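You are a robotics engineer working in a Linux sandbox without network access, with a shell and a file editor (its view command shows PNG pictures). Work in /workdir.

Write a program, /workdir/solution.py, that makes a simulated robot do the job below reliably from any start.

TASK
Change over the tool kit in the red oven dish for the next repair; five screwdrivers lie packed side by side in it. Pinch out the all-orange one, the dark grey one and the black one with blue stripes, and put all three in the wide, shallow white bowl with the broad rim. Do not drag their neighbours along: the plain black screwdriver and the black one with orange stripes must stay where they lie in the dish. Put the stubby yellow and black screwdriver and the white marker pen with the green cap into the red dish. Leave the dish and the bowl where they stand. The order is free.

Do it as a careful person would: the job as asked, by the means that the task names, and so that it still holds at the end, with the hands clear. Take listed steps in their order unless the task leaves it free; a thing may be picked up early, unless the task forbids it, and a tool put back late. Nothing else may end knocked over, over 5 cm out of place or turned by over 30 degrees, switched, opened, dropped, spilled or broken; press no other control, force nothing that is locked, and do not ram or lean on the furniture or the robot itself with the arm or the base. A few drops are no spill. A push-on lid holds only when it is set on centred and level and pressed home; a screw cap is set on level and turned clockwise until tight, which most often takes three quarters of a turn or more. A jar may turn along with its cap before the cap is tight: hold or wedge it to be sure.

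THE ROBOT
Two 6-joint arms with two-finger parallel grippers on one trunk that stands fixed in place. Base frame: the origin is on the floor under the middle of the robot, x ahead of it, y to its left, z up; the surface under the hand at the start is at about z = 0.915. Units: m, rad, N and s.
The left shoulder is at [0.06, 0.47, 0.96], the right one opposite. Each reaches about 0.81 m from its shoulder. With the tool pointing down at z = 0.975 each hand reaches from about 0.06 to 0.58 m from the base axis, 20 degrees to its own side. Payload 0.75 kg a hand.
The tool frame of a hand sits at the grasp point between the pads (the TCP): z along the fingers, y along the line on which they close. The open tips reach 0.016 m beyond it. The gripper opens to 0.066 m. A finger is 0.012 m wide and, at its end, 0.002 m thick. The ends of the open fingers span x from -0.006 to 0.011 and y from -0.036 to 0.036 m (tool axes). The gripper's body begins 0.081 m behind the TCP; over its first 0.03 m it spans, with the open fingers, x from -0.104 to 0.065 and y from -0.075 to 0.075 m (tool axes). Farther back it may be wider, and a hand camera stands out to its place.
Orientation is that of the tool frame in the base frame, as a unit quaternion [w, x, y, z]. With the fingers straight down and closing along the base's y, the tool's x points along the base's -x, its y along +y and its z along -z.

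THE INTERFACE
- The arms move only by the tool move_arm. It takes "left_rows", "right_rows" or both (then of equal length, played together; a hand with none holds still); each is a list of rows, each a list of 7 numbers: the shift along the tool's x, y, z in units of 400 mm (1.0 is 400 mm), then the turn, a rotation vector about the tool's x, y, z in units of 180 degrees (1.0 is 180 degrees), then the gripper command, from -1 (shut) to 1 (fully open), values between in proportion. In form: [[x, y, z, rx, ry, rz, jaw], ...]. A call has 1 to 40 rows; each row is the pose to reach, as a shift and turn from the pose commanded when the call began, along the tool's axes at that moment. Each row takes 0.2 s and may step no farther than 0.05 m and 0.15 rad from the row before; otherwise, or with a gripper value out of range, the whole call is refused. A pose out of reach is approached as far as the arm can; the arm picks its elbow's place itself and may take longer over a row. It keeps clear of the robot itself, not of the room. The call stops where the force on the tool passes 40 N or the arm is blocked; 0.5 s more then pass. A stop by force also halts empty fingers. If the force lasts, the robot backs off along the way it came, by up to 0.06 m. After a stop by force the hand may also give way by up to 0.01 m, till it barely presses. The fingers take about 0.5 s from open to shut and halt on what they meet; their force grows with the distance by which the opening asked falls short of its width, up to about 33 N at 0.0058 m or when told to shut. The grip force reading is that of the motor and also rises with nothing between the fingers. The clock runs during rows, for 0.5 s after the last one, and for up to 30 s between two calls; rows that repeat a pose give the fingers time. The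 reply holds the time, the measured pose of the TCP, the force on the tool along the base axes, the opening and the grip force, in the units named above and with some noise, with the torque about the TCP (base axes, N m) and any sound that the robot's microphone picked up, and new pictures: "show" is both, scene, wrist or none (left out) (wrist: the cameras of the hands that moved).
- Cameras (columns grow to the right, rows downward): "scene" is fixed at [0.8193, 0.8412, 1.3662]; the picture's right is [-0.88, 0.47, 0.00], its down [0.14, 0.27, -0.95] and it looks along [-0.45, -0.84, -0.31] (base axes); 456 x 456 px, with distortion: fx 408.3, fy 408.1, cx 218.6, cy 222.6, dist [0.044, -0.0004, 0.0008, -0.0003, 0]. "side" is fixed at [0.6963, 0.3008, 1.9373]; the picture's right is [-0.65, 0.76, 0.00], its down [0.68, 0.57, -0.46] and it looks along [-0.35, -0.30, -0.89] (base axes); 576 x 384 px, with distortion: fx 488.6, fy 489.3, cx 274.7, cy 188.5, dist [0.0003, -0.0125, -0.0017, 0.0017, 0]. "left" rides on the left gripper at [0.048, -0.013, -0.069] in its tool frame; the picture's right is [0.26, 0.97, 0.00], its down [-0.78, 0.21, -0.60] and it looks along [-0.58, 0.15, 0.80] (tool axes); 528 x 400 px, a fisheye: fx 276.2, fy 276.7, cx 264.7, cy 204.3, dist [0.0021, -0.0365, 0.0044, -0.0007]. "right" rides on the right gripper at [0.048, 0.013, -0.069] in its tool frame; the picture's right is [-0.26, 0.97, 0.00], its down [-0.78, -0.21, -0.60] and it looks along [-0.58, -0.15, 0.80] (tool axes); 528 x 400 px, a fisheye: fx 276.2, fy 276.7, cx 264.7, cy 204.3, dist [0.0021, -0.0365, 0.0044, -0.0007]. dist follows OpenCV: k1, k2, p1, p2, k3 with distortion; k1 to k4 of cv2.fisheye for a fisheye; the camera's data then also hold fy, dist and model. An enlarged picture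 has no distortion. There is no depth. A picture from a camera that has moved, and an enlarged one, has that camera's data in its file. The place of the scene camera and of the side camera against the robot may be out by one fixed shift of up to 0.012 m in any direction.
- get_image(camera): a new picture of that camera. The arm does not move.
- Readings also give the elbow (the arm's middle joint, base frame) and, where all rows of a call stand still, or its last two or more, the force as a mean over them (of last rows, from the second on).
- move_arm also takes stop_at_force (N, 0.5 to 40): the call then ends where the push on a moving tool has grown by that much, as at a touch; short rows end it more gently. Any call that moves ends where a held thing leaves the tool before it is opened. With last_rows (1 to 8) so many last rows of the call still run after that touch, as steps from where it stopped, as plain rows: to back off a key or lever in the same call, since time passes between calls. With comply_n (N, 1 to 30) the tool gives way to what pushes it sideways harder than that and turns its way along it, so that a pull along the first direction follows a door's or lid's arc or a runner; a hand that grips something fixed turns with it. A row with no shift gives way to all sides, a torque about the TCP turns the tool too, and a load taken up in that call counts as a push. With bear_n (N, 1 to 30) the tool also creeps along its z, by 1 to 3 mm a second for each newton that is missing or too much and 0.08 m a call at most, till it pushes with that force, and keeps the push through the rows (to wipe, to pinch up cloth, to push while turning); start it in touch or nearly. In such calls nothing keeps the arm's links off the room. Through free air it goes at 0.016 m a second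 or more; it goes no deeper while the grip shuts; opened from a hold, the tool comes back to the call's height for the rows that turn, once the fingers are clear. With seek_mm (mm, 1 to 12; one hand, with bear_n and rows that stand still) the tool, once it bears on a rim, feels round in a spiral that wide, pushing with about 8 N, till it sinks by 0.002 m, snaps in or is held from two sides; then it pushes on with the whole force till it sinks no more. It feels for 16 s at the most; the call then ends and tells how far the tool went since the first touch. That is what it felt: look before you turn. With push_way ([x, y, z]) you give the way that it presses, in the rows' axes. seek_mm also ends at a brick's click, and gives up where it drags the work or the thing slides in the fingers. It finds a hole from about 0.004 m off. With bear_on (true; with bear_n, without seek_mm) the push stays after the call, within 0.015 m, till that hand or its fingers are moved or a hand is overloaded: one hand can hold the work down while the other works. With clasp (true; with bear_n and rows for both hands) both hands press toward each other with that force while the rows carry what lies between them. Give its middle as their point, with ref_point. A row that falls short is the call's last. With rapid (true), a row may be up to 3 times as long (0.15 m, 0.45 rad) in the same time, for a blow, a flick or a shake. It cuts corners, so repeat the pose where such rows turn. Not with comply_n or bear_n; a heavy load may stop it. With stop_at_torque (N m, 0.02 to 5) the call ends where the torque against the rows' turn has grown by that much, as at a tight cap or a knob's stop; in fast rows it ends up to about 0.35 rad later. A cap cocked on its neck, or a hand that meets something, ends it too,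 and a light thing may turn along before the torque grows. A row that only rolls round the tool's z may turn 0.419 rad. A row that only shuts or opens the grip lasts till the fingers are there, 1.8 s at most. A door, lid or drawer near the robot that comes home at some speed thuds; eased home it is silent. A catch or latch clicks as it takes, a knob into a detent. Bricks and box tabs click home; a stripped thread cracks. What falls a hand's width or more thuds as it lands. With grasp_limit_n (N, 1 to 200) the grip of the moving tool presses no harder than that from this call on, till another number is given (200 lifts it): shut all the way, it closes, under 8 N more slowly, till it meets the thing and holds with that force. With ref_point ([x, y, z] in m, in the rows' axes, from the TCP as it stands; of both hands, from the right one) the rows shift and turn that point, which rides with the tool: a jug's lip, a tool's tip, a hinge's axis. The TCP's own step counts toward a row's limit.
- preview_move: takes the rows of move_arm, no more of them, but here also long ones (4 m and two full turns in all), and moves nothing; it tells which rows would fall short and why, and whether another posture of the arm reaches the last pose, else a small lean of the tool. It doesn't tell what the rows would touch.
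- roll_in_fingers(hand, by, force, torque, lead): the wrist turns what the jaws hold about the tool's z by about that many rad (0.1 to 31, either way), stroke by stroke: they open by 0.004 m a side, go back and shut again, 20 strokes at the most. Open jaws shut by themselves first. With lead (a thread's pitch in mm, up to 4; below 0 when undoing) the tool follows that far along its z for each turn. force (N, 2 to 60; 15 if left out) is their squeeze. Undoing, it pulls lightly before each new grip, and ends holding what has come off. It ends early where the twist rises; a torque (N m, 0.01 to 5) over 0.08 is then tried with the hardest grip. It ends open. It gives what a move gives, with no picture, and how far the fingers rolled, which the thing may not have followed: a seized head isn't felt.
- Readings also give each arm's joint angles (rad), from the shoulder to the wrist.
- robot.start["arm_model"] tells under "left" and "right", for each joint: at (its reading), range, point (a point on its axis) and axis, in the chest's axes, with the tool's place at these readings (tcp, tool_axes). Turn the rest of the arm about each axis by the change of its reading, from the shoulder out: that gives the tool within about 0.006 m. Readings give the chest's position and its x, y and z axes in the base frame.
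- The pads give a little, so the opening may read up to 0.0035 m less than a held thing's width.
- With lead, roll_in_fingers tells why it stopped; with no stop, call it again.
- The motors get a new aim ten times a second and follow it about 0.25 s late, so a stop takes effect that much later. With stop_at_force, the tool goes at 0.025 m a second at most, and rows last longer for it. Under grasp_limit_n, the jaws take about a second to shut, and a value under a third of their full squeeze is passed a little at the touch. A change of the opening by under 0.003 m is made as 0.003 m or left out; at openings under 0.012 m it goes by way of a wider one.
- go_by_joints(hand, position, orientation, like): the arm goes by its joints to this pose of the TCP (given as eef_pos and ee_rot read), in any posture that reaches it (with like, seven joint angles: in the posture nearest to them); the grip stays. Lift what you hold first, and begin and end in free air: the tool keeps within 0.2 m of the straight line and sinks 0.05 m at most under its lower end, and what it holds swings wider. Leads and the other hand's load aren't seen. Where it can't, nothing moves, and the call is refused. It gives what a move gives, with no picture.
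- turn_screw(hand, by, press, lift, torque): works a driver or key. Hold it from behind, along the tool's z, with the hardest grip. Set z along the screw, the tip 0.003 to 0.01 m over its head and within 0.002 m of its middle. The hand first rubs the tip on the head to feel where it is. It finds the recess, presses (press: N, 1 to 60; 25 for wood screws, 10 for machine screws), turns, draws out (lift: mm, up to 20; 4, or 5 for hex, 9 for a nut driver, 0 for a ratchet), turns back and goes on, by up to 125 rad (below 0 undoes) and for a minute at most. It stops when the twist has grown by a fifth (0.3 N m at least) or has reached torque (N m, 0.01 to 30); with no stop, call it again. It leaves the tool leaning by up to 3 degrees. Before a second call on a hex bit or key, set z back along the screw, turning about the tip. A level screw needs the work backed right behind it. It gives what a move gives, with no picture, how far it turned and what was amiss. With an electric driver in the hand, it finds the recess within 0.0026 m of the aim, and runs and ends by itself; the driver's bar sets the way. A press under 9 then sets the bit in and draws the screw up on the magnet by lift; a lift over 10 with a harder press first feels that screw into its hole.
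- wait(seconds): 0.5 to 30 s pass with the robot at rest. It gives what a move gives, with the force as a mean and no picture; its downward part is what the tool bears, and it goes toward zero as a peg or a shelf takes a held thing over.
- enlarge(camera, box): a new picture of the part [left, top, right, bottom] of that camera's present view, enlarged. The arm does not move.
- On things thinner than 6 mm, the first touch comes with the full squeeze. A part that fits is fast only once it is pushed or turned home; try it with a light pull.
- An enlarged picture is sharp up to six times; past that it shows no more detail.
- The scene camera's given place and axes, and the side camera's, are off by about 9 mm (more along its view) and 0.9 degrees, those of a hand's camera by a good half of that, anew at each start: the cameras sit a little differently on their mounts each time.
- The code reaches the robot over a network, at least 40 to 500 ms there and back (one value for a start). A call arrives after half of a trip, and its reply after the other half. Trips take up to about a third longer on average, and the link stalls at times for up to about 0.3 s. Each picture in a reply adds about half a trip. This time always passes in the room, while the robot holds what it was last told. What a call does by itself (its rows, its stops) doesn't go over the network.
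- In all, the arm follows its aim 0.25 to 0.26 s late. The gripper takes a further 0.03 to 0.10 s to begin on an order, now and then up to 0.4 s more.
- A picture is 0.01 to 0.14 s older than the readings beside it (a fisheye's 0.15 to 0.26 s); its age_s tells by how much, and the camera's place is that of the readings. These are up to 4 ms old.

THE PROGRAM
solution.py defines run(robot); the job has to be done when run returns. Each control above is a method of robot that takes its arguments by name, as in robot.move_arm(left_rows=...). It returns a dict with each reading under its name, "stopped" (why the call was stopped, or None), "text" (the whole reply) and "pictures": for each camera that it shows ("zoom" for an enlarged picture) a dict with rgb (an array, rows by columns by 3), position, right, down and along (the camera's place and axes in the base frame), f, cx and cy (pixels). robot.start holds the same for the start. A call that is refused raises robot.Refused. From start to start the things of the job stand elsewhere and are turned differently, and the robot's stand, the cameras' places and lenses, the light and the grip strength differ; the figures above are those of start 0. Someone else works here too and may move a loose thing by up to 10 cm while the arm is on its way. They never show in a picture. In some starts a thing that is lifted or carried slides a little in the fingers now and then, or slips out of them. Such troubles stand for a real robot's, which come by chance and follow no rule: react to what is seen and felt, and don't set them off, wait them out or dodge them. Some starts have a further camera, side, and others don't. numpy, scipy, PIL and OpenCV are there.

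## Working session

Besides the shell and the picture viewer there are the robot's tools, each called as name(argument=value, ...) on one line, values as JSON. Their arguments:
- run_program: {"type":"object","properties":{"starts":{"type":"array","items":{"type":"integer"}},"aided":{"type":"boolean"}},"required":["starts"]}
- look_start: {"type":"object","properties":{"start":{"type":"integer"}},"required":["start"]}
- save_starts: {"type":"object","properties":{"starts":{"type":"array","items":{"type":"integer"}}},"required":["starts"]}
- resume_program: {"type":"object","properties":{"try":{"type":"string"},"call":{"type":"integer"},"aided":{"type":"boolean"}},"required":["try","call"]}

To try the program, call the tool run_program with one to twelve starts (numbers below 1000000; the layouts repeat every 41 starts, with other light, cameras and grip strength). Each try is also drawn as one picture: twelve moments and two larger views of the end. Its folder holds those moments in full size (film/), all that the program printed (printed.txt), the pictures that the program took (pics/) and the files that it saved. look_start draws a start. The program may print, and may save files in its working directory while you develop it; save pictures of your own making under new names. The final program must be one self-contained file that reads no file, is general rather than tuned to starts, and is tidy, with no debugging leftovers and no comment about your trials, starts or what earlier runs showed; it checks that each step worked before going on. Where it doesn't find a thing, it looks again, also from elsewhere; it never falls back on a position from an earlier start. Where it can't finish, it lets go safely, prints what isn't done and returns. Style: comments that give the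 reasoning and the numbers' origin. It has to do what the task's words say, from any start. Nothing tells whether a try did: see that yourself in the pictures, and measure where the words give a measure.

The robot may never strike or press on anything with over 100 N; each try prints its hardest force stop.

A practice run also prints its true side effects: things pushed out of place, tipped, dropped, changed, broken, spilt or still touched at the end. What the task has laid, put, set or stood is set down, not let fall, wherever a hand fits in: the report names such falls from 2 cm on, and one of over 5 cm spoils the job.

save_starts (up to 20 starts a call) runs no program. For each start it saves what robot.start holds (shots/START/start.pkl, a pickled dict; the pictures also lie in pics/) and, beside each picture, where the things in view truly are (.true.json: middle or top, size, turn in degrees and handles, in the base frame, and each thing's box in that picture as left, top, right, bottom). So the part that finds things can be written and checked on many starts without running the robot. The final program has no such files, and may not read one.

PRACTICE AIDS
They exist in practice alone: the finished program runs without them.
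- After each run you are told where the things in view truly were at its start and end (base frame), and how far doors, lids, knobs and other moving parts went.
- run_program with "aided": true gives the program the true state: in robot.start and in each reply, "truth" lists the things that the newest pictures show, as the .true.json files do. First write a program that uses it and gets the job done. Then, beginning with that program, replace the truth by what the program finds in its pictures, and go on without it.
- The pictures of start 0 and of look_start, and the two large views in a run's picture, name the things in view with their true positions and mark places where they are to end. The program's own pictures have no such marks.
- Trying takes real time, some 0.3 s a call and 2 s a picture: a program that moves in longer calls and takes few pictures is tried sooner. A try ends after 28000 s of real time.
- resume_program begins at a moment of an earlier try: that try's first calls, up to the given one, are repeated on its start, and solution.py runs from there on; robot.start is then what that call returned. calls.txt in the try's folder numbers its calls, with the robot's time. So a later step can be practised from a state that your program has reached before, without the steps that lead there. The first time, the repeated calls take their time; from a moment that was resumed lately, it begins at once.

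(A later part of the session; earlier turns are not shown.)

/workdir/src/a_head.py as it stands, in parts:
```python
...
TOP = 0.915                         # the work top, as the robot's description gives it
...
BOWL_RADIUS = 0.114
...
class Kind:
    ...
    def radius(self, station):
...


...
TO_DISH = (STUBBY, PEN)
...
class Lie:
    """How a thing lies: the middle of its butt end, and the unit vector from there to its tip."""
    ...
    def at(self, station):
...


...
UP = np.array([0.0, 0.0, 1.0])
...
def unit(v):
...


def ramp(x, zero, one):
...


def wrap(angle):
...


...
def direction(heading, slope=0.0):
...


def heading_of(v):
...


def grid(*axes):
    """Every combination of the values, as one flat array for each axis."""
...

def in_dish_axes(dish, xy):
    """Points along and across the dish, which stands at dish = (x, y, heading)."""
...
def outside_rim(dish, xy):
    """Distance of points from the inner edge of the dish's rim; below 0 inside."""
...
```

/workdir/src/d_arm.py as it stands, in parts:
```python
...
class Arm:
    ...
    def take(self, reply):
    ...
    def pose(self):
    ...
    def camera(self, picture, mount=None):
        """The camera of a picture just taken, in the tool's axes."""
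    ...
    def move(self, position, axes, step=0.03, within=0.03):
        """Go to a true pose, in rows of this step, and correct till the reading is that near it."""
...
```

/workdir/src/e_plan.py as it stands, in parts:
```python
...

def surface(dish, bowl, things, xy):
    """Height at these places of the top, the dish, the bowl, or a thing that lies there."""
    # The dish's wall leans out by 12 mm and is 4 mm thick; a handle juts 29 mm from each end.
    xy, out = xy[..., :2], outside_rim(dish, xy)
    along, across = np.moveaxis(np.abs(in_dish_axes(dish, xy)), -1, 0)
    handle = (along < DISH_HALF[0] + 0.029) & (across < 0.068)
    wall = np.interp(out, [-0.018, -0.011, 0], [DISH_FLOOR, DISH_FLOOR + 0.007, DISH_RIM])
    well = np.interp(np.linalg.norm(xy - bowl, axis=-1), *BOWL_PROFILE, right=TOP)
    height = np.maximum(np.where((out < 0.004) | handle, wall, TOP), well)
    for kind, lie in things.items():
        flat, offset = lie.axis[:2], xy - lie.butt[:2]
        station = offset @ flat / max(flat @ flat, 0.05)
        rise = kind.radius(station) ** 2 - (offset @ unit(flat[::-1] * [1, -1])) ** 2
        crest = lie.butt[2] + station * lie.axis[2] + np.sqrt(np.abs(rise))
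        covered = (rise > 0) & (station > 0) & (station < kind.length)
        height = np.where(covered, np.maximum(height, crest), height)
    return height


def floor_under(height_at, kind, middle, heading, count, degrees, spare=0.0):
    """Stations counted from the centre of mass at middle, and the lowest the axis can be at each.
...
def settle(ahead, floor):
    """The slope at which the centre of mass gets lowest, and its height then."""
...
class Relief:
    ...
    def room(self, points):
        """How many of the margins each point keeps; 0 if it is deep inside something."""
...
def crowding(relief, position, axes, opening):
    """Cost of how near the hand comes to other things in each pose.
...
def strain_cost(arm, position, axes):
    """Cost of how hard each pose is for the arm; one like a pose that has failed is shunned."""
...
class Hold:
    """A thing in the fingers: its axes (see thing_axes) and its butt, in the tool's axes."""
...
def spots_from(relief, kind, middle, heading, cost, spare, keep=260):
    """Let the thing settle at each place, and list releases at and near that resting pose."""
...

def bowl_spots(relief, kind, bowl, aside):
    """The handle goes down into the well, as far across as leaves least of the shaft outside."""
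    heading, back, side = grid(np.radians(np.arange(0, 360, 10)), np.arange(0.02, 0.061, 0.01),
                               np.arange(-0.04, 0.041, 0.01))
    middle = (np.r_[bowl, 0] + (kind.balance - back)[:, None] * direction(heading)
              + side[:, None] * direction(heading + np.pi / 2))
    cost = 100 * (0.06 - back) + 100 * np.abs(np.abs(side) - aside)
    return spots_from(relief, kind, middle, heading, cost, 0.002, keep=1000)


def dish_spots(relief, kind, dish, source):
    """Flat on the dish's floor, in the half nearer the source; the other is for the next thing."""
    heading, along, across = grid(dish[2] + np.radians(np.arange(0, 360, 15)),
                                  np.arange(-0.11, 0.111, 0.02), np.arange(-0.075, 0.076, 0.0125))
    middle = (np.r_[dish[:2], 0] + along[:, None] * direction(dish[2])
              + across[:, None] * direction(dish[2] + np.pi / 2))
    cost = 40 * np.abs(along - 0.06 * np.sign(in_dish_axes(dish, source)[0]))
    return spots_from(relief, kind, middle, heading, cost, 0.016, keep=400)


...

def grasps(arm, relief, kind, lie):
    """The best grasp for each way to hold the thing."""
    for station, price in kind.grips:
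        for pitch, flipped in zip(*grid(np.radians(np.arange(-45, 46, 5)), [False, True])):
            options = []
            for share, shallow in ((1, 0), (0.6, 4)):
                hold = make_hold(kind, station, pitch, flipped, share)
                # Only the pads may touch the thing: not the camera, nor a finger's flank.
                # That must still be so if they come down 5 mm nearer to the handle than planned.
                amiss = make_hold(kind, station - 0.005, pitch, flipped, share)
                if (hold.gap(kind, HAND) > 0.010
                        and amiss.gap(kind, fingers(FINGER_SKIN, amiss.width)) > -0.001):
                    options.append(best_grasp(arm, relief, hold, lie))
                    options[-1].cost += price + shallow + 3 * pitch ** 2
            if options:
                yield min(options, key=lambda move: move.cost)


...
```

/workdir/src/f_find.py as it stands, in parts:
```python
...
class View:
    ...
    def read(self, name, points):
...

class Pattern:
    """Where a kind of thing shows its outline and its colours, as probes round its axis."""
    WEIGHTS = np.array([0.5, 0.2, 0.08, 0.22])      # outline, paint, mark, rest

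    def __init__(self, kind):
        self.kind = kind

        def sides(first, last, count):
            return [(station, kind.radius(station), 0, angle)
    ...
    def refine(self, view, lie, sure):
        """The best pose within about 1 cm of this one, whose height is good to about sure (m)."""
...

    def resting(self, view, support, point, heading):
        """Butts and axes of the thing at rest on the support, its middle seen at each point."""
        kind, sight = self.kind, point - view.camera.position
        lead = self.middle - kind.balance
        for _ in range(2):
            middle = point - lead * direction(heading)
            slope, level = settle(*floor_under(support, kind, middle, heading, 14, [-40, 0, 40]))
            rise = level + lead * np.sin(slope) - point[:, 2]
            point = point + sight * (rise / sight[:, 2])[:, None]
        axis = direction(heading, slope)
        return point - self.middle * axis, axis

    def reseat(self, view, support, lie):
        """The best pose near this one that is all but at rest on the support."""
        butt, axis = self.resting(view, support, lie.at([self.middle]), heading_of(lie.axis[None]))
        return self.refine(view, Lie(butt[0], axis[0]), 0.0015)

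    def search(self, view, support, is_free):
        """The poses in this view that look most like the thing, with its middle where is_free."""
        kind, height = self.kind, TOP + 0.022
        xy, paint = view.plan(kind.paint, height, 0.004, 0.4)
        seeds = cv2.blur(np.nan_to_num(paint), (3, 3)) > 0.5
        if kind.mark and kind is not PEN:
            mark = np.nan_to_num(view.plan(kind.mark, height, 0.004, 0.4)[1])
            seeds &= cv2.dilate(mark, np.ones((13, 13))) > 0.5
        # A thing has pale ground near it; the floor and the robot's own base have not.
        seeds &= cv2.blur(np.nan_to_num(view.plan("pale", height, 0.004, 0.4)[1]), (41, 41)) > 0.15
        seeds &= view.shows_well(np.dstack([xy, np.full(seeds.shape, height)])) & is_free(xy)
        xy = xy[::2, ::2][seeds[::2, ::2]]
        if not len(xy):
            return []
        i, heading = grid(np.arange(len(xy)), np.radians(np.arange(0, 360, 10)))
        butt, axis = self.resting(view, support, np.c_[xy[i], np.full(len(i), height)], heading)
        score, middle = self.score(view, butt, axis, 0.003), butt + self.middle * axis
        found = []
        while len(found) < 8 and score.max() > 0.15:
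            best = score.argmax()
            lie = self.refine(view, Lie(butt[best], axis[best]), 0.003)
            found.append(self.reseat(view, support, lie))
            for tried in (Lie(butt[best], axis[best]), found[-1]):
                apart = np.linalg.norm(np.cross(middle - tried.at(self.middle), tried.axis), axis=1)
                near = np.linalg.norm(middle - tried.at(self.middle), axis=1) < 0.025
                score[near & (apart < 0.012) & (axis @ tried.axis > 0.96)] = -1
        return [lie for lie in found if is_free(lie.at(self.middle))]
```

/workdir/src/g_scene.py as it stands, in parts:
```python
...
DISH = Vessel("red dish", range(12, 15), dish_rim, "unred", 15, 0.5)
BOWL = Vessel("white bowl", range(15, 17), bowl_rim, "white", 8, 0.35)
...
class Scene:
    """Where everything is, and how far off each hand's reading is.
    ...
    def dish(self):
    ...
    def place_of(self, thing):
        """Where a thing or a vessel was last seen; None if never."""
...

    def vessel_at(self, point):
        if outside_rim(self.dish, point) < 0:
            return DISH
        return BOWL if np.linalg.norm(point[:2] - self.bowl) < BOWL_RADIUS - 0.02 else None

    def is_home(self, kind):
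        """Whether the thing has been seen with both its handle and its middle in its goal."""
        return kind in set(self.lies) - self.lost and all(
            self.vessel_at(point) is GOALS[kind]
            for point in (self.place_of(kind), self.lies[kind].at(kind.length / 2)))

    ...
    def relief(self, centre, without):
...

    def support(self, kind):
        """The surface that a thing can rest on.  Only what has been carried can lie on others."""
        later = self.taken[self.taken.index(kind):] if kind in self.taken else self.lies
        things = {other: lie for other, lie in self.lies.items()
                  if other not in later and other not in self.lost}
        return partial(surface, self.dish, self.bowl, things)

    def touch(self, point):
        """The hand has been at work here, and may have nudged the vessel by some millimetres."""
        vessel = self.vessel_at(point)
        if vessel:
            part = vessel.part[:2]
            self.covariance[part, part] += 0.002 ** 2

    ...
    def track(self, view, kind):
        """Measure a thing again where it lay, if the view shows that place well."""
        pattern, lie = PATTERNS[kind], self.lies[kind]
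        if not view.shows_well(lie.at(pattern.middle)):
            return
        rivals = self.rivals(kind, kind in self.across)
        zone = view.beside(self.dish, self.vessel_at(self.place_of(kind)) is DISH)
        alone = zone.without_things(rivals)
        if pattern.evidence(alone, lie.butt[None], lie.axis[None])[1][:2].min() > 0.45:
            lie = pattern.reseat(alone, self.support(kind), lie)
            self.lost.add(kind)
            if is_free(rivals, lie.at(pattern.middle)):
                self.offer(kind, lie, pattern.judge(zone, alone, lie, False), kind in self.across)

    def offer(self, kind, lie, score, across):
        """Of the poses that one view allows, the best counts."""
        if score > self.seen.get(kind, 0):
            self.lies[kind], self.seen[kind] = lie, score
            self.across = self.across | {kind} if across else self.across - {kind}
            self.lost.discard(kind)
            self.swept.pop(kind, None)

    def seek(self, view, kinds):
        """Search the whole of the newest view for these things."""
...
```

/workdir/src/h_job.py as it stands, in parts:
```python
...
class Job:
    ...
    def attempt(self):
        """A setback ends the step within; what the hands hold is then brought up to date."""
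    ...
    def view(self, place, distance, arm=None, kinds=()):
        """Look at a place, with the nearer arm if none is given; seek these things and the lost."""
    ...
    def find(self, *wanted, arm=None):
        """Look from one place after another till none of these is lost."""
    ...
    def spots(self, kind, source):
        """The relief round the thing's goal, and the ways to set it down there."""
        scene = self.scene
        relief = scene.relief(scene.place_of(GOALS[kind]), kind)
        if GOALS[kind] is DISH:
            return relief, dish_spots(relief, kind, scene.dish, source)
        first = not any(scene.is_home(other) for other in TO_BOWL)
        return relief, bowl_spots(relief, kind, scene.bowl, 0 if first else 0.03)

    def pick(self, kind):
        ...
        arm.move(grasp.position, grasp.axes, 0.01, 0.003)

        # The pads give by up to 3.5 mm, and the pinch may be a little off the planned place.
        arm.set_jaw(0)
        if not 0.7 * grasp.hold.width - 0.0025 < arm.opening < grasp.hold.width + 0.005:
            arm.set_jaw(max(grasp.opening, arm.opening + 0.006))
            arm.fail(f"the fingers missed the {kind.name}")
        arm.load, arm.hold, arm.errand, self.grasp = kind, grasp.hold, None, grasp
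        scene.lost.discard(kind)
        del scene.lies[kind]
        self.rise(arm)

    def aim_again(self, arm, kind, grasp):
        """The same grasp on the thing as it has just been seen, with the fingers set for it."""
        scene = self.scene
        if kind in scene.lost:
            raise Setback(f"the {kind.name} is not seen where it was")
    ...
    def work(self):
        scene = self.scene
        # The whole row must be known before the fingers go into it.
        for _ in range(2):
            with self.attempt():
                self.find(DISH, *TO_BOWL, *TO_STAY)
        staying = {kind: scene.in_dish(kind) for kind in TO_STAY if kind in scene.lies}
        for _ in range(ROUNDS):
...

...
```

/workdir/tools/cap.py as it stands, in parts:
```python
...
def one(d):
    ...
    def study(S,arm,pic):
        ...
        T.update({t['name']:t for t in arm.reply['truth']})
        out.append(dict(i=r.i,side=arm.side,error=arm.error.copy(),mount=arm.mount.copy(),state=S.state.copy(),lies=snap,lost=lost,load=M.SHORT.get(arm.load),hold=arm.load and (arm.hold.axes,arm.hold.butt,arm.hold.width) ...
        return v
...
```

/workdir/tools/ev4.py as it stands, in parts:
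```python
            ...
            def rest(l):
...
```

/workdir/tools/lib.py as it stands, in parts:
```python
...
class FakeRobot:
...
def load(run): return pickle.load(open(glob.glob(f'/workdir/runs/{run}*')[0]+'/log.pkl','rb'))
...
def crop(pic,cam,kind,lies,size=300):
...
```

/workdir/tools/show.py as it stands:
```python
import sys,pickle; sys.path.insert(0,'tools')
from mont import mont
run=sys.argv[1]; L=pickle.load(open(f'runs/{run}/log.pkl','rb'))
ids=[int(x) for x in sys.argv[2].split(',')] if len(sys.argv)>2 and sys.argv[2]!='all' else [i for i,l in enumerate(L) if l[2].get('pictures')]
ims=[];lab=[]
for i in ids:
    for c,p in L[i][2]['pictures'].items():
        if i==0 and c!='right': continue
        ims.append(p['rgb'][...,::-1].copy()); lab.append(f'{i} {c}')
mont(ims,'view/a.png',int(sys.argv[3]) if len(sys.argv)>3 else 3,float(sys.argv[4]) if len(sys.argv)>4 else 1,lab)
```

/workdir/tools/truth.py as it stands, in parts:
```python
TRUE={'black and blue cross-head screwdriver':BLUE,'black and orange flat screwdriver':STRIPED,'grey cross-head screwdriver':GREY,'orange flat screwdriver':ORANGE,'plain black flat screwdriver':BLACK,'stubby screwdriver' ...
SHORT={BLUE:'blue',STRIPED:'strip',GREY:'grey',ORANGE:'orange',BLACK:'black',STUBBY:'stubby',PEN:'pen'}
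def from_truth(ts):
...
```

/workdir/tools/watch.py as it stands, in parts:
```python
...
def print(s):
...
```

View /workdir/view/a.png

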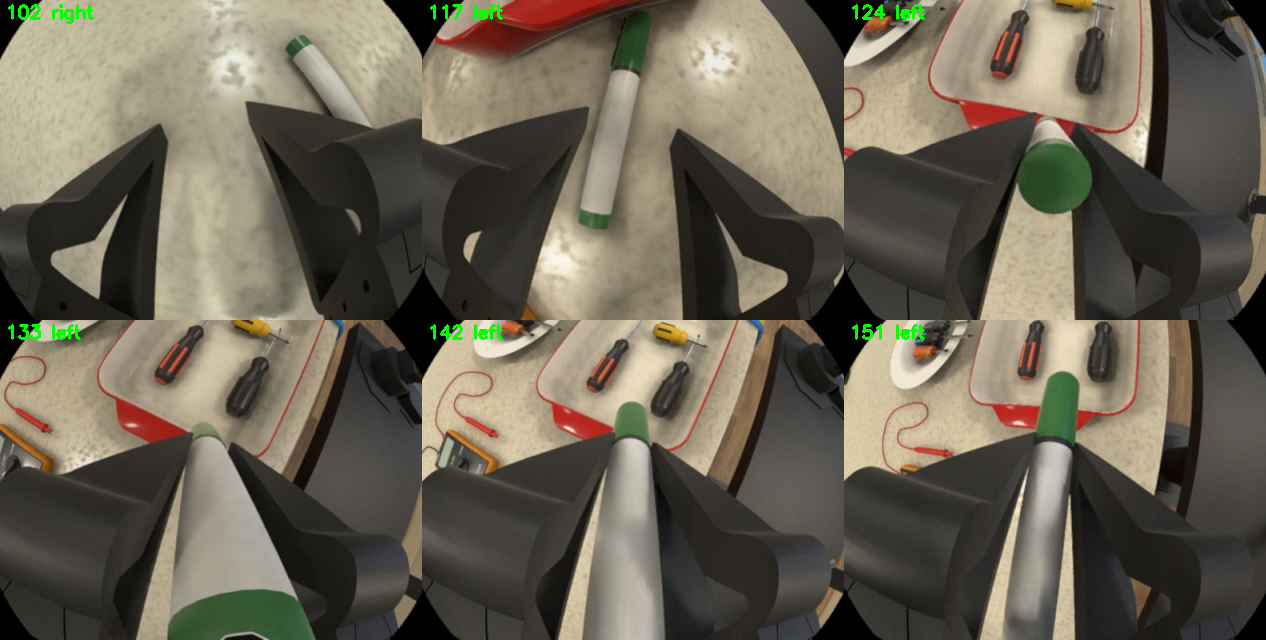

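```bash
cd /workdir && sed -i "s/        out.append(dict(i=r.i/        out.append(dict(i=r.i/" tools/cap.py && python tools/cap.py 019 2>&1 | tail -1 | cut -c1-500; cat > tools/ev6.py <<'EOF'
# replay logged runs through the present Scene (tracking and search); errors against the truth
exec(open('/workdir/tools/lib.py').read())
if os.environ.get('PATCH'): exec(open(os.environ['PATCH']).read())
from multiprocessing import Pool
cv2.setNumThreads(1)
INV={v:k for k,v in SHORT.items()}
def one(d):
    L=pickle.load(open(d+'/log.pkl','rb')); S=Scene(FakeRobot(L[0][2])); out=[]; held=None; t0=time.process_time()
    for s in pickle.load(open(d+'/snap.pkl','rb')):
        if s['i']==0: continue
        A=S.arms[s['side']=='right']; r=L[s['i']][2]; A.take(r); A.load=INV.get(s['load']); A.hold=s['load'] and Hold(*s['hold']); extra=set()
        if held and held is not A.load:
            if SHORT[held] in s['lies']: S.lies[held]=Lie(*s['lies'][SHORT[held]])
            S.lost.add(held); extra={held}
        if A.load and A.load is not held:
            S.lies.pop(A.load,None); S.lost.discard(A.load); S.taken=[k for k in S.taken if k is not A.load]+[A.load]
        held=A.load
        v=S.study(A,r['pictures'][A.side])
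        if not held and A.read[0][2]>1.02: S.seek(v,(S.lost|extra))
        dt,b,Lt=from_truth(s['truth'].values()); dd=S.dish.copy(); dd[2]=dt[2]+wrap(2*(dd[2]-dt[2]))/2
        for k in S.lies:
            if k not in Lt or [n for n in TRUE if TRUE[n] is k][0] not in s['now']: continue
            q=Lt[k].at(k.length/2); p=S.lies[k].at(k.length/2)
            inb=b is not None and np.linalg.norm(q[:2]-b)<.1
            e=np.r_[(p[:2]-S.bowl)-(q[:2]-b) if inb else in_dish_axes(dd,p)-in_dish_axes(dt,q),(p-q)[2]]*1e3
            out.append((d[5:],s['i'],SHORT[k],'bowl' if inb else 'dish' if outside_rim(dt,q)<0 else 'top',k in S.seen,k in S.lost,e,np.degrees(wrap(heading_of(S.lies[k].axis)-heading_of(Lt[k].axis))),k in S.across))
    return out,[SHORT.get(k) for k in S.lost],time.process_time()-t0
if __name__=='__main__':
    ds=[os.path.dirname(f) for pre in sys.argv[1:] for f in sorted(glob.glob(f'runs/{pre}*/snap.pkl'))]
    with Pool(2) as p: O=p.map(one,ds,1)
    R=sum([o[0] for o in O],[]); pickle.dump(R,open('/tmp/R6.pkl','wb'))
    print('lost at end',[(d[5:],o[1]) for d,o in zip(ds,O) if o[1]],'cpu %.1f'%np.mean([o[2] for o in O]))
    for where,names in (('bowl',['blue']),('bowl',['grey']),('bowl',['orange']),('dish',['blue','grey','orange','black','strip']),('dish',['stubby','pen']),('top',['stubby','pen'])):
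        r=[x for x in R if x[3]==where and x[2] in names]; E=np.array([x[6] for x in r if x[4]]); h=np.linalg.norm(E[:,:2],axis=1)
        print(where,names[0],'seen',len(E),'lost',sum(x[5] for x in r),'across',sum(x[8] for x in r),'xy 50/90/98/max',np.percentile(h,[50,90,98,100]).round(1),'z',np.percentile(E[:,2],[2,10,50,90,98]).round(1),'flips',sum(abs(x[7])>25 for x in r if x[4]))
EOF
time python tools/ev6.py 017 019
```

```text
[('runs/019_start206', 136, 136), ('runs/019_start210', 120, 120), ('runs/019_start212', 144, 144), ('runs/019_start214', 121, 121), ('runs/019_start216', 119, 119), ('runs/019_start219', 137, 137), ('runs/019_start223', 196, 196), ('runs/019_start224', 179, 179), ('runs/019_start225', 129, 129), ('runs/019_start226', 125, 125), ('runs/019_start227', 131, 131), ('runs/019_start228', 166, 166)]
lost at end [('019_start224', ['blue'])] cpu 25.0
bowl blue seen 118 lost 37 across 0 xy 50/90/98/max [ 2.   4.4 12.6 19.5] z [-2.6 -1.6 -0.6  0.3  1.1] flips 0
bowl grey seen 119 lost 0 across 0 xy 50/90/98/max [ 5.2 18.1 24.4 34. ] z [-0.9 -0.5  0.8  9.3 13.4] flips 0
bowl orange seen 71 lost 7 across 0 xy 50/90/98/max [ 4.7 34.1 40.  44.7] z [-20.1 -19.5  -0.   21.5  25.4] flips 2
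dish blue seen 890 lost 0 across 0 xy 50/90/98/max [ 2.   4.3  6.4 10. ] z [-4.3 -3.8 -1.4  0.2  0.5] flips 0
dish stubby seen 126 lost 0 across 0 xy 50/90/98/max [ 2.1  3.9  6.5 13.5] z [-3.8 -1.  -0.3  0.4 15.8] flips 0
top stubby seen 206 lost 4 across 0 xy 50/90/98/max [ 3.4  7.  10.3 14.7] z [-3.4 -3.  -1.8  0.5  1.4] flips 0
real	4m34.615s
user	8m48.135s
sys	0m1.715s
```

```bash
cd /workdir && cat > tools/sub.py <<'EOF'
def sub(p, pairs):
    s=open(p).read()
    for a,b in pairs:
        if isinstance(a,tuple): a=s[s.index(a[0]):s.index(a[1],s.index(a[0]))]
        assert s.count(a)==1,(p,a,s.count(a))
        s=s.replace(a,b)
    open(p,'w').write(s)
EOF
python - <<'EOF'
import sys; sys.path.insert(0,'tools')
from sub import sub
sub('src/e_plan.py',[
('''def surface(dish, bowl, things, xy):
    """Height at these places of the top, the dish, the bowl, or a thing that lies there."""
''','''def surface(dish, bowl, things, xy, thinner=0.0):
    """Height at these places of the top, the dish, the bowl, or a thing that lies there."""
'''),
('''        rise = kind.radius(station) ** 2 - (offset @ unit(flat[::-1] * [1, -1])) ** 2
''','''        radius = np.maximum(kind.radius(station) - thinner, 0)
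        rise = radius ** 2 - (offset @ unit(flat[::-1] * [1, -1])) ** 2
''')])
sub('src/g_scene.py',[
(('    def support(','    def touch('),'''    def support(self, kind):
        """The surface that a thing can rest on.  Only what has been carried can lie on others.

        They count as thinner by the 4 mm to which they are placed, so shafts do not count at all.
        """
        later = self.taken[self.taken.index(kind):] if kind in self.taken else self.lies
        things = {other: lie for other, lie in self.lies.items() if other not in later}
        return partial(surface, self.dish, self.bowl, things, thinner=0.004)

'''),
('pattern.reseat(alone, self.support(kind), lie)','pattern.measure(alone, self.support(kind), lie)')])
sub('src/f_find.py',[
(('    def resting(','    def search('),'''    def resting(self, view, support, point, heading):
        """Put the thing's middle at each point and let it settle on the support, along the line of
        sight.  Returns its butt and its axis then, and how far it has risen."""
        kind, sight = self.kind, point - view.camera.position
        lead = self.middle - kind.balance
        middle = point - lead * direction(heading)
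        slope, level = settle(*floor_under(support, kind, middle, heading, 14, [-40, 0, 40]))
        rise, axis = level + lead * np.sin(slope) - point[:, 2], direction(heading, slope)
        return point + sight * (rise / sight[:, 2])[:, None] - self.middle * axis, axis, rise

    def measure(self, view, support, lie):
        """The best pose that looks much like this one and is all but at rest on the support."""
        lie = self.refine(view, lie, 0.003)
        point = lie.at(self.middle)
        sight = point - view.camera.position
        # The line of sight may graze the bowl's side, or pass over a neighbour, and so allow
        # several places of rest.  Round things roll down, so the lower ones are likelier.
        height, heading = grid(TOP + np.arange(0.009, 0.07, 0.003),
                               heading_of(lie.axis) + np.radians(np.arange(-12, 13, 1.5)))
        point = point + np.outer((height - point[2]) / sight[2], sight)
        butt, axis, rise = self.resting(view, support, point, heading)
        best = (self.score(view, butt, axis) - 3000 * rise ** 2 - LOWER * height).argmax()
        return self.refine(view, Lie(butt[best], axis[best]), 0.0015)

'''),
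('''        butt, axis = self.resting(view, support, np.c_[xy[i], np.full(len(i), height)], heading)
        score, middle = self.score(view, butt, axis, 0.003), butt + self.middle * axis
''','''        middle = np.c_[xy[i], np.full(len(i), height)]
        for _ in range(2):
            butt, axis, _ = self.resting(view, support, middle, heading)
            middle = butt + self.middle * axis
        score = self.score(view, butt, axis, 0.003)
'''),
('''            lie = self.refine(view, Lie(butt[best], axis[best]), 0.003)
            found.append(self.reseat(view, support, lie))
''','''            found.append(self.measure(view, support, Lie(butt[best], axis[best])))
'''),
('class Pattern:','LOWER = 5\nclass Pattern:')])
EOF
time python tools/ev6.py 017 019
```

```text
lost at end [] cpu 31.8
bowl blue seen 130 lost 14 across 0 xy 50/90/98/max [ 2.   4.   9.3 18.9] z [-2.2 -1.5 -0.5  0.2  1.1] flips 0
bowl grey seen 114 lost 0 across 0 xy 50/90/98/max [ 4.2 21.  25.2 30.9] z [-1.5 -0.9  0.9  8.9 13.5] flips 0
bowl orange seen 71 lost 1 across 0 xy 50/90/98/max [ 4.7 17.3 45.  56.2] z [-7.5 -5.1  0.2  5.  12.2] flips 5
dish blue seen 894 lost 0 across 0 xy 50/90/98/max [ 2.   4.5  6.3 11.3] z [-4.5 -3.9 -1.4  0.2  0.6] flips 0
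dish stubby seen 128 lost 0 across 0 xy 50/90/98/max [2.1 3.7 5.7 6.4] z [-3.8 -1.  -0.3  0.4  3.2] flips 0
top stubby seen 204 lost 6 across 0 xy 50/90/98/max [ 3.2  7.3 11.3 26.4] z [-3.5 -3.  -1.8  0.7  1.9] flips 0
real	5m42.117s
user	11m6.477s
sys	0m1.734s
```

```bash
cd /workdir && cat > /tmp/worst.py <<'EOF'
import pickle,numpy as np
R=pickle.load(open('/tmp/R6.pkl','rb'))
from collections import defaultdict
D=defaultdict(list)
for x in R:
    if x[4] and (np.linalg.norm(x[6][:2])>13 or abs(x[7])>25): D[x[0][4:],x[2],x[3]].append('%d%s%d'%(x[1],str(x[6].round().astype(int).tolist()).replace(' ',''),x[7]))
for k,v in D.items(): print(*k,' '.join(v[:5]))
EOF
python /tmp/worst.py; python tools/show.py 019_start224 47,68,93 3 0.9
```

```text
start47 orange bowl 86[-18,22,7]-30 88[-12,21,5]-25 133[23,51,-4]-166 135[25,50,-5]-161
start49 grey bowl 141[-25,4,9]-10
start49 orange bowl 172[-17,-3,12]-17
start53 pen top 96[-6,-14,-1]-2
start54 blue bowl 74[13,-11,-1]8
start57 orange bowl 66[-18,-6,12]-19 91[-16,-3,12]-18 124[-27,-8,19]-19
start206 orange bowl 74[-15,-5,10]-13
start210 grey bowl 48[-18,-10,11]-4 62[-10,-13,4]-1
start212 stubby top 49[7,11,-3]16
start219 grey bowl 83[-14,-12,10]-3
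start223 grey bowl 44[-23,-10,14]0 65[-23,-4,13]-3 80[-21,-14,13]6 102[-21,1,9]3 130[-25,0,8]-4
start223 blue bowl 72[-13,-13,-3]5
start223 orange bowl 72[3,-12,7]26 153[-17,-7,2]-10
start224 grey bowl 68[-19,-4,8]5 93[-22,-4,13]6 113[-9,-12,2]10 133[-12,-7,4]11 141[-11,-8,2]9
start226 grey bowl 70[-2,-19,1]0
start228 grey bowl 46[-30,-6,14]-3 60[-21,8,9]1 69[-15,2,4]-3 96[-14,2,1]-3
start228 pen top 111[-22,-14,30]-19
```

View /workdir/view/a.png

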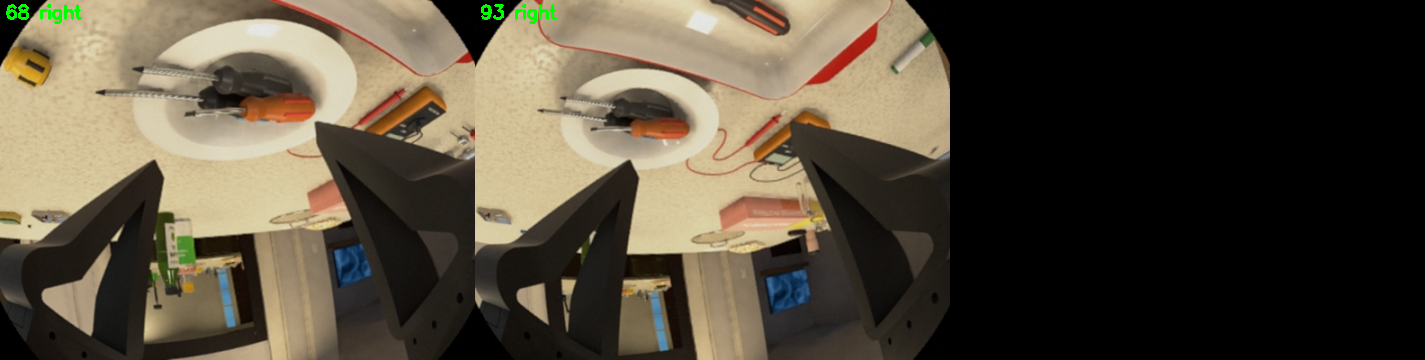

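```bash
cd /workdir && cat > /tmp/dbg.py <<'EOF'
exec(open('/workdir/tools/ev6.py').read().split("if __name__")[0])
run,call,name=sys.argv[1],int(sys.argv[2]),sys.argv[3]
L=load(run); K=INV[name]; cur=[0]; st=Scene.study
class Done(Exception): pass
def study(S,A,p):
    i=[j for j,l in enumerate(L) if l[2].get('time_s')==A.reply['time_s']][0]; cur[:]=[i,S]
    if i>call: raise Done
    return st(S,A,p)
Scene.study=study
me=Pattern.measure; ims=[]
def measure(P,view,support,lie):
    out=me(P,view,support,lie)
    if cur[0]==call and P.kind is K and len(ims)<3:
        lie=P.refine(view,lie,.003); point=lie.at(P.middle); sight=point-view.camera.position
        H=TOP+np.arange(.015,.06,.003); height,heading=grid(H,heading_of(lie.axis)+np.radians(np.arange(-12,13,1.5)))
        b,a,rise=P.resting(view,support,point+np.outer((height-point[2])/sight[2],sight),heading)
        sc=P.score(view,b,a).reshape(len(H),-1); j=sc.argmax(1); ii=np.arange(len(H))
        if not ims: print('h',(H*1e3).round()); print('score',sc[ii,j].round(2)); print('rise',(rise.reshape(len(H),-1)[ii,j]*1e3).round()); print('slope',np.degrees(np.arcsin(a[:,2])).reshape(len(H),-1)[ii,j].round())
        print('->',out.at(P.middle),P.score(view,out.butt[None],out.axis[None]))
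        pic=dict(rgb=view.in_tool.picture['rgb'].copy()); pic['rgb'][np.isnan(view.veil)]//=2
        ims.append(crop(pic,view.camera,K,[out],400))
    return out
Pattern.measure=measure
try: one('runs/'+run)
except Done: pass
print([(t['name'][:12],t['centre'],t.get('tilt')) for t in L[call][2]['truth'] if t['name'] in TRUE or 'bowl' in t['name']][:4], cur[1].bowl)
cv2.imwrite('view/a.png',np.hstack(ims))
EOF
python /tmp/dbg.py 019_start223 44 grey
```

```text
h [930. 933. 936. 939. 942. 945. 948. 951. 954. 957. 960. 963. 966. 969. 972.]
score [0.28 0.32 0.29 0.29 0.27 0.27 0.28 0.32 0.32 0.31 0.3  0.3  0.3  0.29 0.28]
rise [ 30.  21.  14.  11.   6.   2.   0.  -4.  -7. -10. -12. -12. -14. -15. -16.]
slope [ 2.  4.  6.  6.  8.  8.  8. 10. 10. 10. 12. 12. 14. 14. 14.]
-> [ 0.6326 -0.0838  0.9482] [0.4481]
-> [ 0.6255 -0.0908  0.9473] [0.4819]
-> [ 0.6329 -0.0934  0.9462] [0.487]
[('grey cross-h', [0.63, -0.118, 0.953], 32), ('pasta bowl', [0.67, -0.081, 0.937], 0), ('black and bl', [0.659, -0.131, 0.954], 32), ('orange flat ', [0.4, -0.065, 0.933], 30)] [ 0.6667 -0.0834]
```

View /workdir/view/a.png

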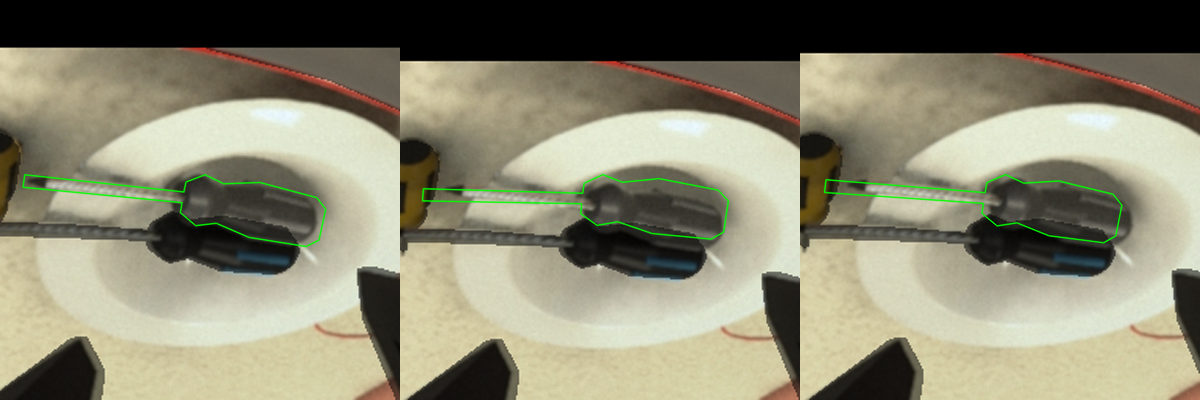

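```bash
cd /workdir && python - <<'EOF'
import sys; sys.path.insert(0,'tools')
from sub import sub
sub('src/f_find.py',[('LOWER = 5\n',''),('LOWER * height','5 * height')])
sub('src/g_scene.py',[
(('    def vessel_at(','    def is_home('),'''    def in_vessels(self, points):
        """Whether points are in the dish, and whether in the bowl and not at its very edge."""
        return (outside_rim(self.dish, points) < 0,
                np.linalg.norm(points[..., :2] - self.bowl, axis=-1) < BOWL_RADIUS - 0.02)

    def vessel_at(self, point):
        in_dish, in_bowl = self.in_vessels(point)
        return DISH if in_dish else BOWL if in_bowl else None

'''),
(('    def support(','    def touch('),'''    def support(self, kind):
        """The surface that a thing can rest on.  Only what has been carried can lie on others."""
        later = self.taken[self.taken.index(kind):] if kind in self.taken else self.lies
        things = {other: lie for other, lie in self.lies.items() if other not in later}

        def height_at(probes):
            # What is in neither vessel lies on the top, even if an end reaches under a rim.
            # The other things count as thinner by the 4 mm to which their places are known.
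            inside = np.any(self.in_vessels(probes.mean((1, 2), keepdims=True)), axis=0)
            return np.where(inside, surface(self.dish, self.bowl, things, probes, 0.004), TOP)

        return height_at

'''),
('''        """Of the poses that one view allows, the best counts."""
''','''        """Of the poses that one view allows the best counts, and of two as good the lower."""
        score *= np.exp(-15 * (lie.at(kind.balance)[2] - TOP))
'''),
])
sub('src/e_plan.py',[
(('def bowl_spots(','def dish_spots('),'''def bowl_spots(relief, kind, bowl, aside, waiting):
    """The handle goes down into the well, as far across as leaves least of the shaft outside.

    The hand needs 9 cm round the places of the things that are waiting to be fetched from the top,
    so the shaft should not jut out toward them.
    """
    heading, back, side = grid(np.radians(np.arange(0, 360, 10)), np.arange(0.02, 0.061, 0.01),
                               np.arange(-0.04, 0.041, 0.01))
    middle = (np.r_[bowl, 0] + (kind.balance - back)[:, None] * direction(heading)
              + side[:, None] * direction(heading + np.pi / 2))
    tip = middle + (kind.length - kind.balance) * direction(heading)
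    cost = 100 * (0.06 - back) + 100 * np.abs(np.abs(side) - aside)
    for place in waiting:
        cost += 30 * ramp(np.linalg.norm((tip - place)[:, :2], axis=1), 0.09, 0.04)
    return spots_from(relief, kind, middle, heading, cost, 0.002, keep=1000)


'''),
('def grasps(','''def way_out(arm, relief, kind, lie):
    """The shift that brings a thing just pinched on the top out from under a rim or a handle."""
    heading, way = grid(np.arange(16) * np.pi / 8, np.arange(0, 0.07, 0.006))
    shift = way[:, None] * direction(heading)
    station, side = grid(np.linspace(0, kind.length, 30), [-1, 0, 1])
    over = lie.at(station) + np.outer(side * kind.radius(station), np.cross(UP, lie.axis))
    over[:, 2] = TOP + 0.03         # lower than anything juts out
    caught = (relief.room(over + shift[:, None]) < 4).any(1)
    if not caught[0]:
        return shift[0]
    position, axes = arm.pose[0] + shift, np.tile(arm.pose[1], (len(shift), 1, 1))
    return shift[(100 * caught + 500 * way + strain_cost(arm, position, axes)
                  + crowding(relief, position + 0.005 * UP, axes, arm.opening)).argmin()]


def grasps(''')])
sub('src/h_job.py',[
('''        return relief, bowl_spots(relief, kind, scene.bowl, 0 if first else 0.03)
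''','''        waiting = [scene.place_of(other) for other in TO_DISH
                   if other in scene.lies and not scene.is_home(other)]
        return relief, bowl_spots(relief, kind, scene.bowl, 0 if first else 0.03, waiting)
'''),
('''        scene.lost.discard(kind)
        del scene.lies[kind]
        self.rise(arm)
''','''        scene.lost.discard(kind)
        lie = scene.lies.pop(kind)
        if scene.vessel_at(lie.at(kind.balance)) is None:
            shift = way_out(arm, scene.relief(source, kind), kind, lie)
            if shift.any():
                arm.move(arm.pose[0] + shift + 0.005 * UP, arm.pose[1], 0.008)
        self.rise(arm)
'''),
('''        staying = {kind''','''        for kind in TO_DISH:
            with self.attempt():
                self.find(kind)
        staying = {kind'''),
])
EOF
cat tools/plan_test.py; time python tools/ev6.py 017 019; python /tmp/worst.py
```

```text
exec(open('/workdir/tools/lib.py').read())
from summ import things
for s in map(int,sys.argv[1:]):
    r=FakeRobot(pickle.load(open(f'shots/{s}/start.pkl','rb'))); arms=[Arm(r,h) for h in ('left','right')]
    dish,bowl,L=from_truth(things(s).values())
    for kind in (BLUE,GREY,ORANGE,STUBBY,PEN):
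        t0=time.time(); lie=L.pop(kind); rel=Relief(lie.at(kind.balance),partial(surface,dish,bowl,L))
        tob=kind in (BLUE,GREY,ORANGE); goal=Relief(bowl if tob else dish,partial(surface,dish,bowl,L))
        sp=bowl_spots(goal,kind,bowl,0 if kind is BLUE else 0.03) if tob else dish_spots(goal,kind,dish,lie.butt)
        a,g=best_transfer(arms,rel,kind,lie,goal,sp)
        if a is None: print(s,kind.name,'NONE'); continue
        rl=best_release(a,goal,g.hold,sp)
        h=g.hold; e=h.lie(rl.position,rl.axes); ref=np.r_[bowl if tob else dish[:2],0]
        a_,f_=floor_under(goal.height_at,kind,e.at(kind.balance)[None],heading_of(e.axis)[None],36,[-80,-55,-28,0,28,55,80]); sl=np.radians(np.arange(-24,25,1)); lv=np.array([level_at(a_,f_,x)[0] for x in sl]); sink=e.at(kind.balance)[2]-lv.min(); d=direction(heading_of(e.axis),sl[lv.argmin()]); L[kind]=Lie(np.r_[e.at(kind.balance)[:2],lv.min()]-kind.balance*d,d)
        print('%d %-6s %s g %.1f st %.3f ax %s op %.3f lean %d b %.2f| r %.1f lean %d b %.2f head %d slope %d com %s mid %.3f sink %.3f t %.1f'%(s,SHORT[kind],a.side[0],g.cost,-(h.butt@h.axes[:,0]),h.axes[::2,0].round(2),g.opening,np.degrees(np.arccos(-g.axes[2,2])),a.joints(g.position,g.axes)[2],rl.cost,np.degrees(np.arccos(-rl.axes[2,2])),a.joints(rl.position,rl.axes)[2],np.degrees(heading_of(e.axis)),np.degrees(np.arcsin(e.axis[2])),(e.at(kind.balance)-ref).round(3),np.linalg.norm((e.at(kind.length/2)-ref)[:2]),sink,time.time()-t0))
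lost at end [('019_start224', ['blue'])] cpu 33.3
bowl blue seen 129 lost 17 across 0 xy 50/90/98/max [ 2.   4.   8.3 17. ] z [-2.4 -1.8 -0.6  0.2  0.7] flips 0
bowl grey seen 115 lost 0 across 0 xy 50/90/98/max [ 3.4 13.2 25.1 31.4] z [-1.6 -0.8  0.5  5.8  9.9] flips 2
bowl orange seen 73 lost 4 across 0 xy 50/90/98/max [  4.2 107.9 119.  124.1] z [-43.6 -31.2  -0.5   1.3   3.7] flips 13
dish blue seen 894 lost 0 across 0 xy 50/90/98/max [ 2.1  4.5  6.4 11.3] z [-4.5 -3.9 -1.4  0.2  0.6] flips 0
dish stubby seen 127 lost 0 across 0 xy 50/90/98/max [2.1 3.7 5.5 6.4] z [-3.8 -1.2 -0.3  0.3  1. ] flips 0
top stubby seen 206 lost 4 across 0 xy 50/90/98/max [ 3.1  7.  10.6 14.7] z [-3.7 -3.  -1.8  0.6  1.8] flips 0
start49 grey bowl 141[-25,4,9]-10
start53 pen top 96[-6,-14,-1]-2
start54 blue bowl 74[13,-11,-1]8
start57 grey bowl 91[-13,1,2]11
start210 grey bowl 62[-10,-12,2]-2
start212 stubby top 49[7,11,-3]16
start212 pen top 105[-12,6,0]1
start216 orange bowl 67[73,101,-44]144 118[71,100,-44]143
start223 blue bowl 72[-12,-12,-3]4
start223 orange bowl 85[8,-10,0]15 147[-13,-1,1]-9 185[-13,-1,0]-11 189[-14,-8,1]-9
start223 grey bowl 193[-16,-2,8]1 195[-22,-2,12]8
start224 grey bowl 68[-19,-4,8]5 133[-22,-7,9]7 135[-24,-6,12]10 141[-6,-5,10]27 145[-13,-17,8]13
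start224 orange bowl 68[46,100,-43]175 93[-7,63,-6]-162 103[2,50,-8]-174 113[30,107,-43]178 133[46,98,-43]169
start226 grey bowl 70[-5,-31,10]0
start227 orange bowl 66[67,93,-31]173 78[60,90,-31]173
start228 grey bowl 75[-19,-17,4]16
real	5m59.827s
user	11m38.700s
sys	0m1.861s
```

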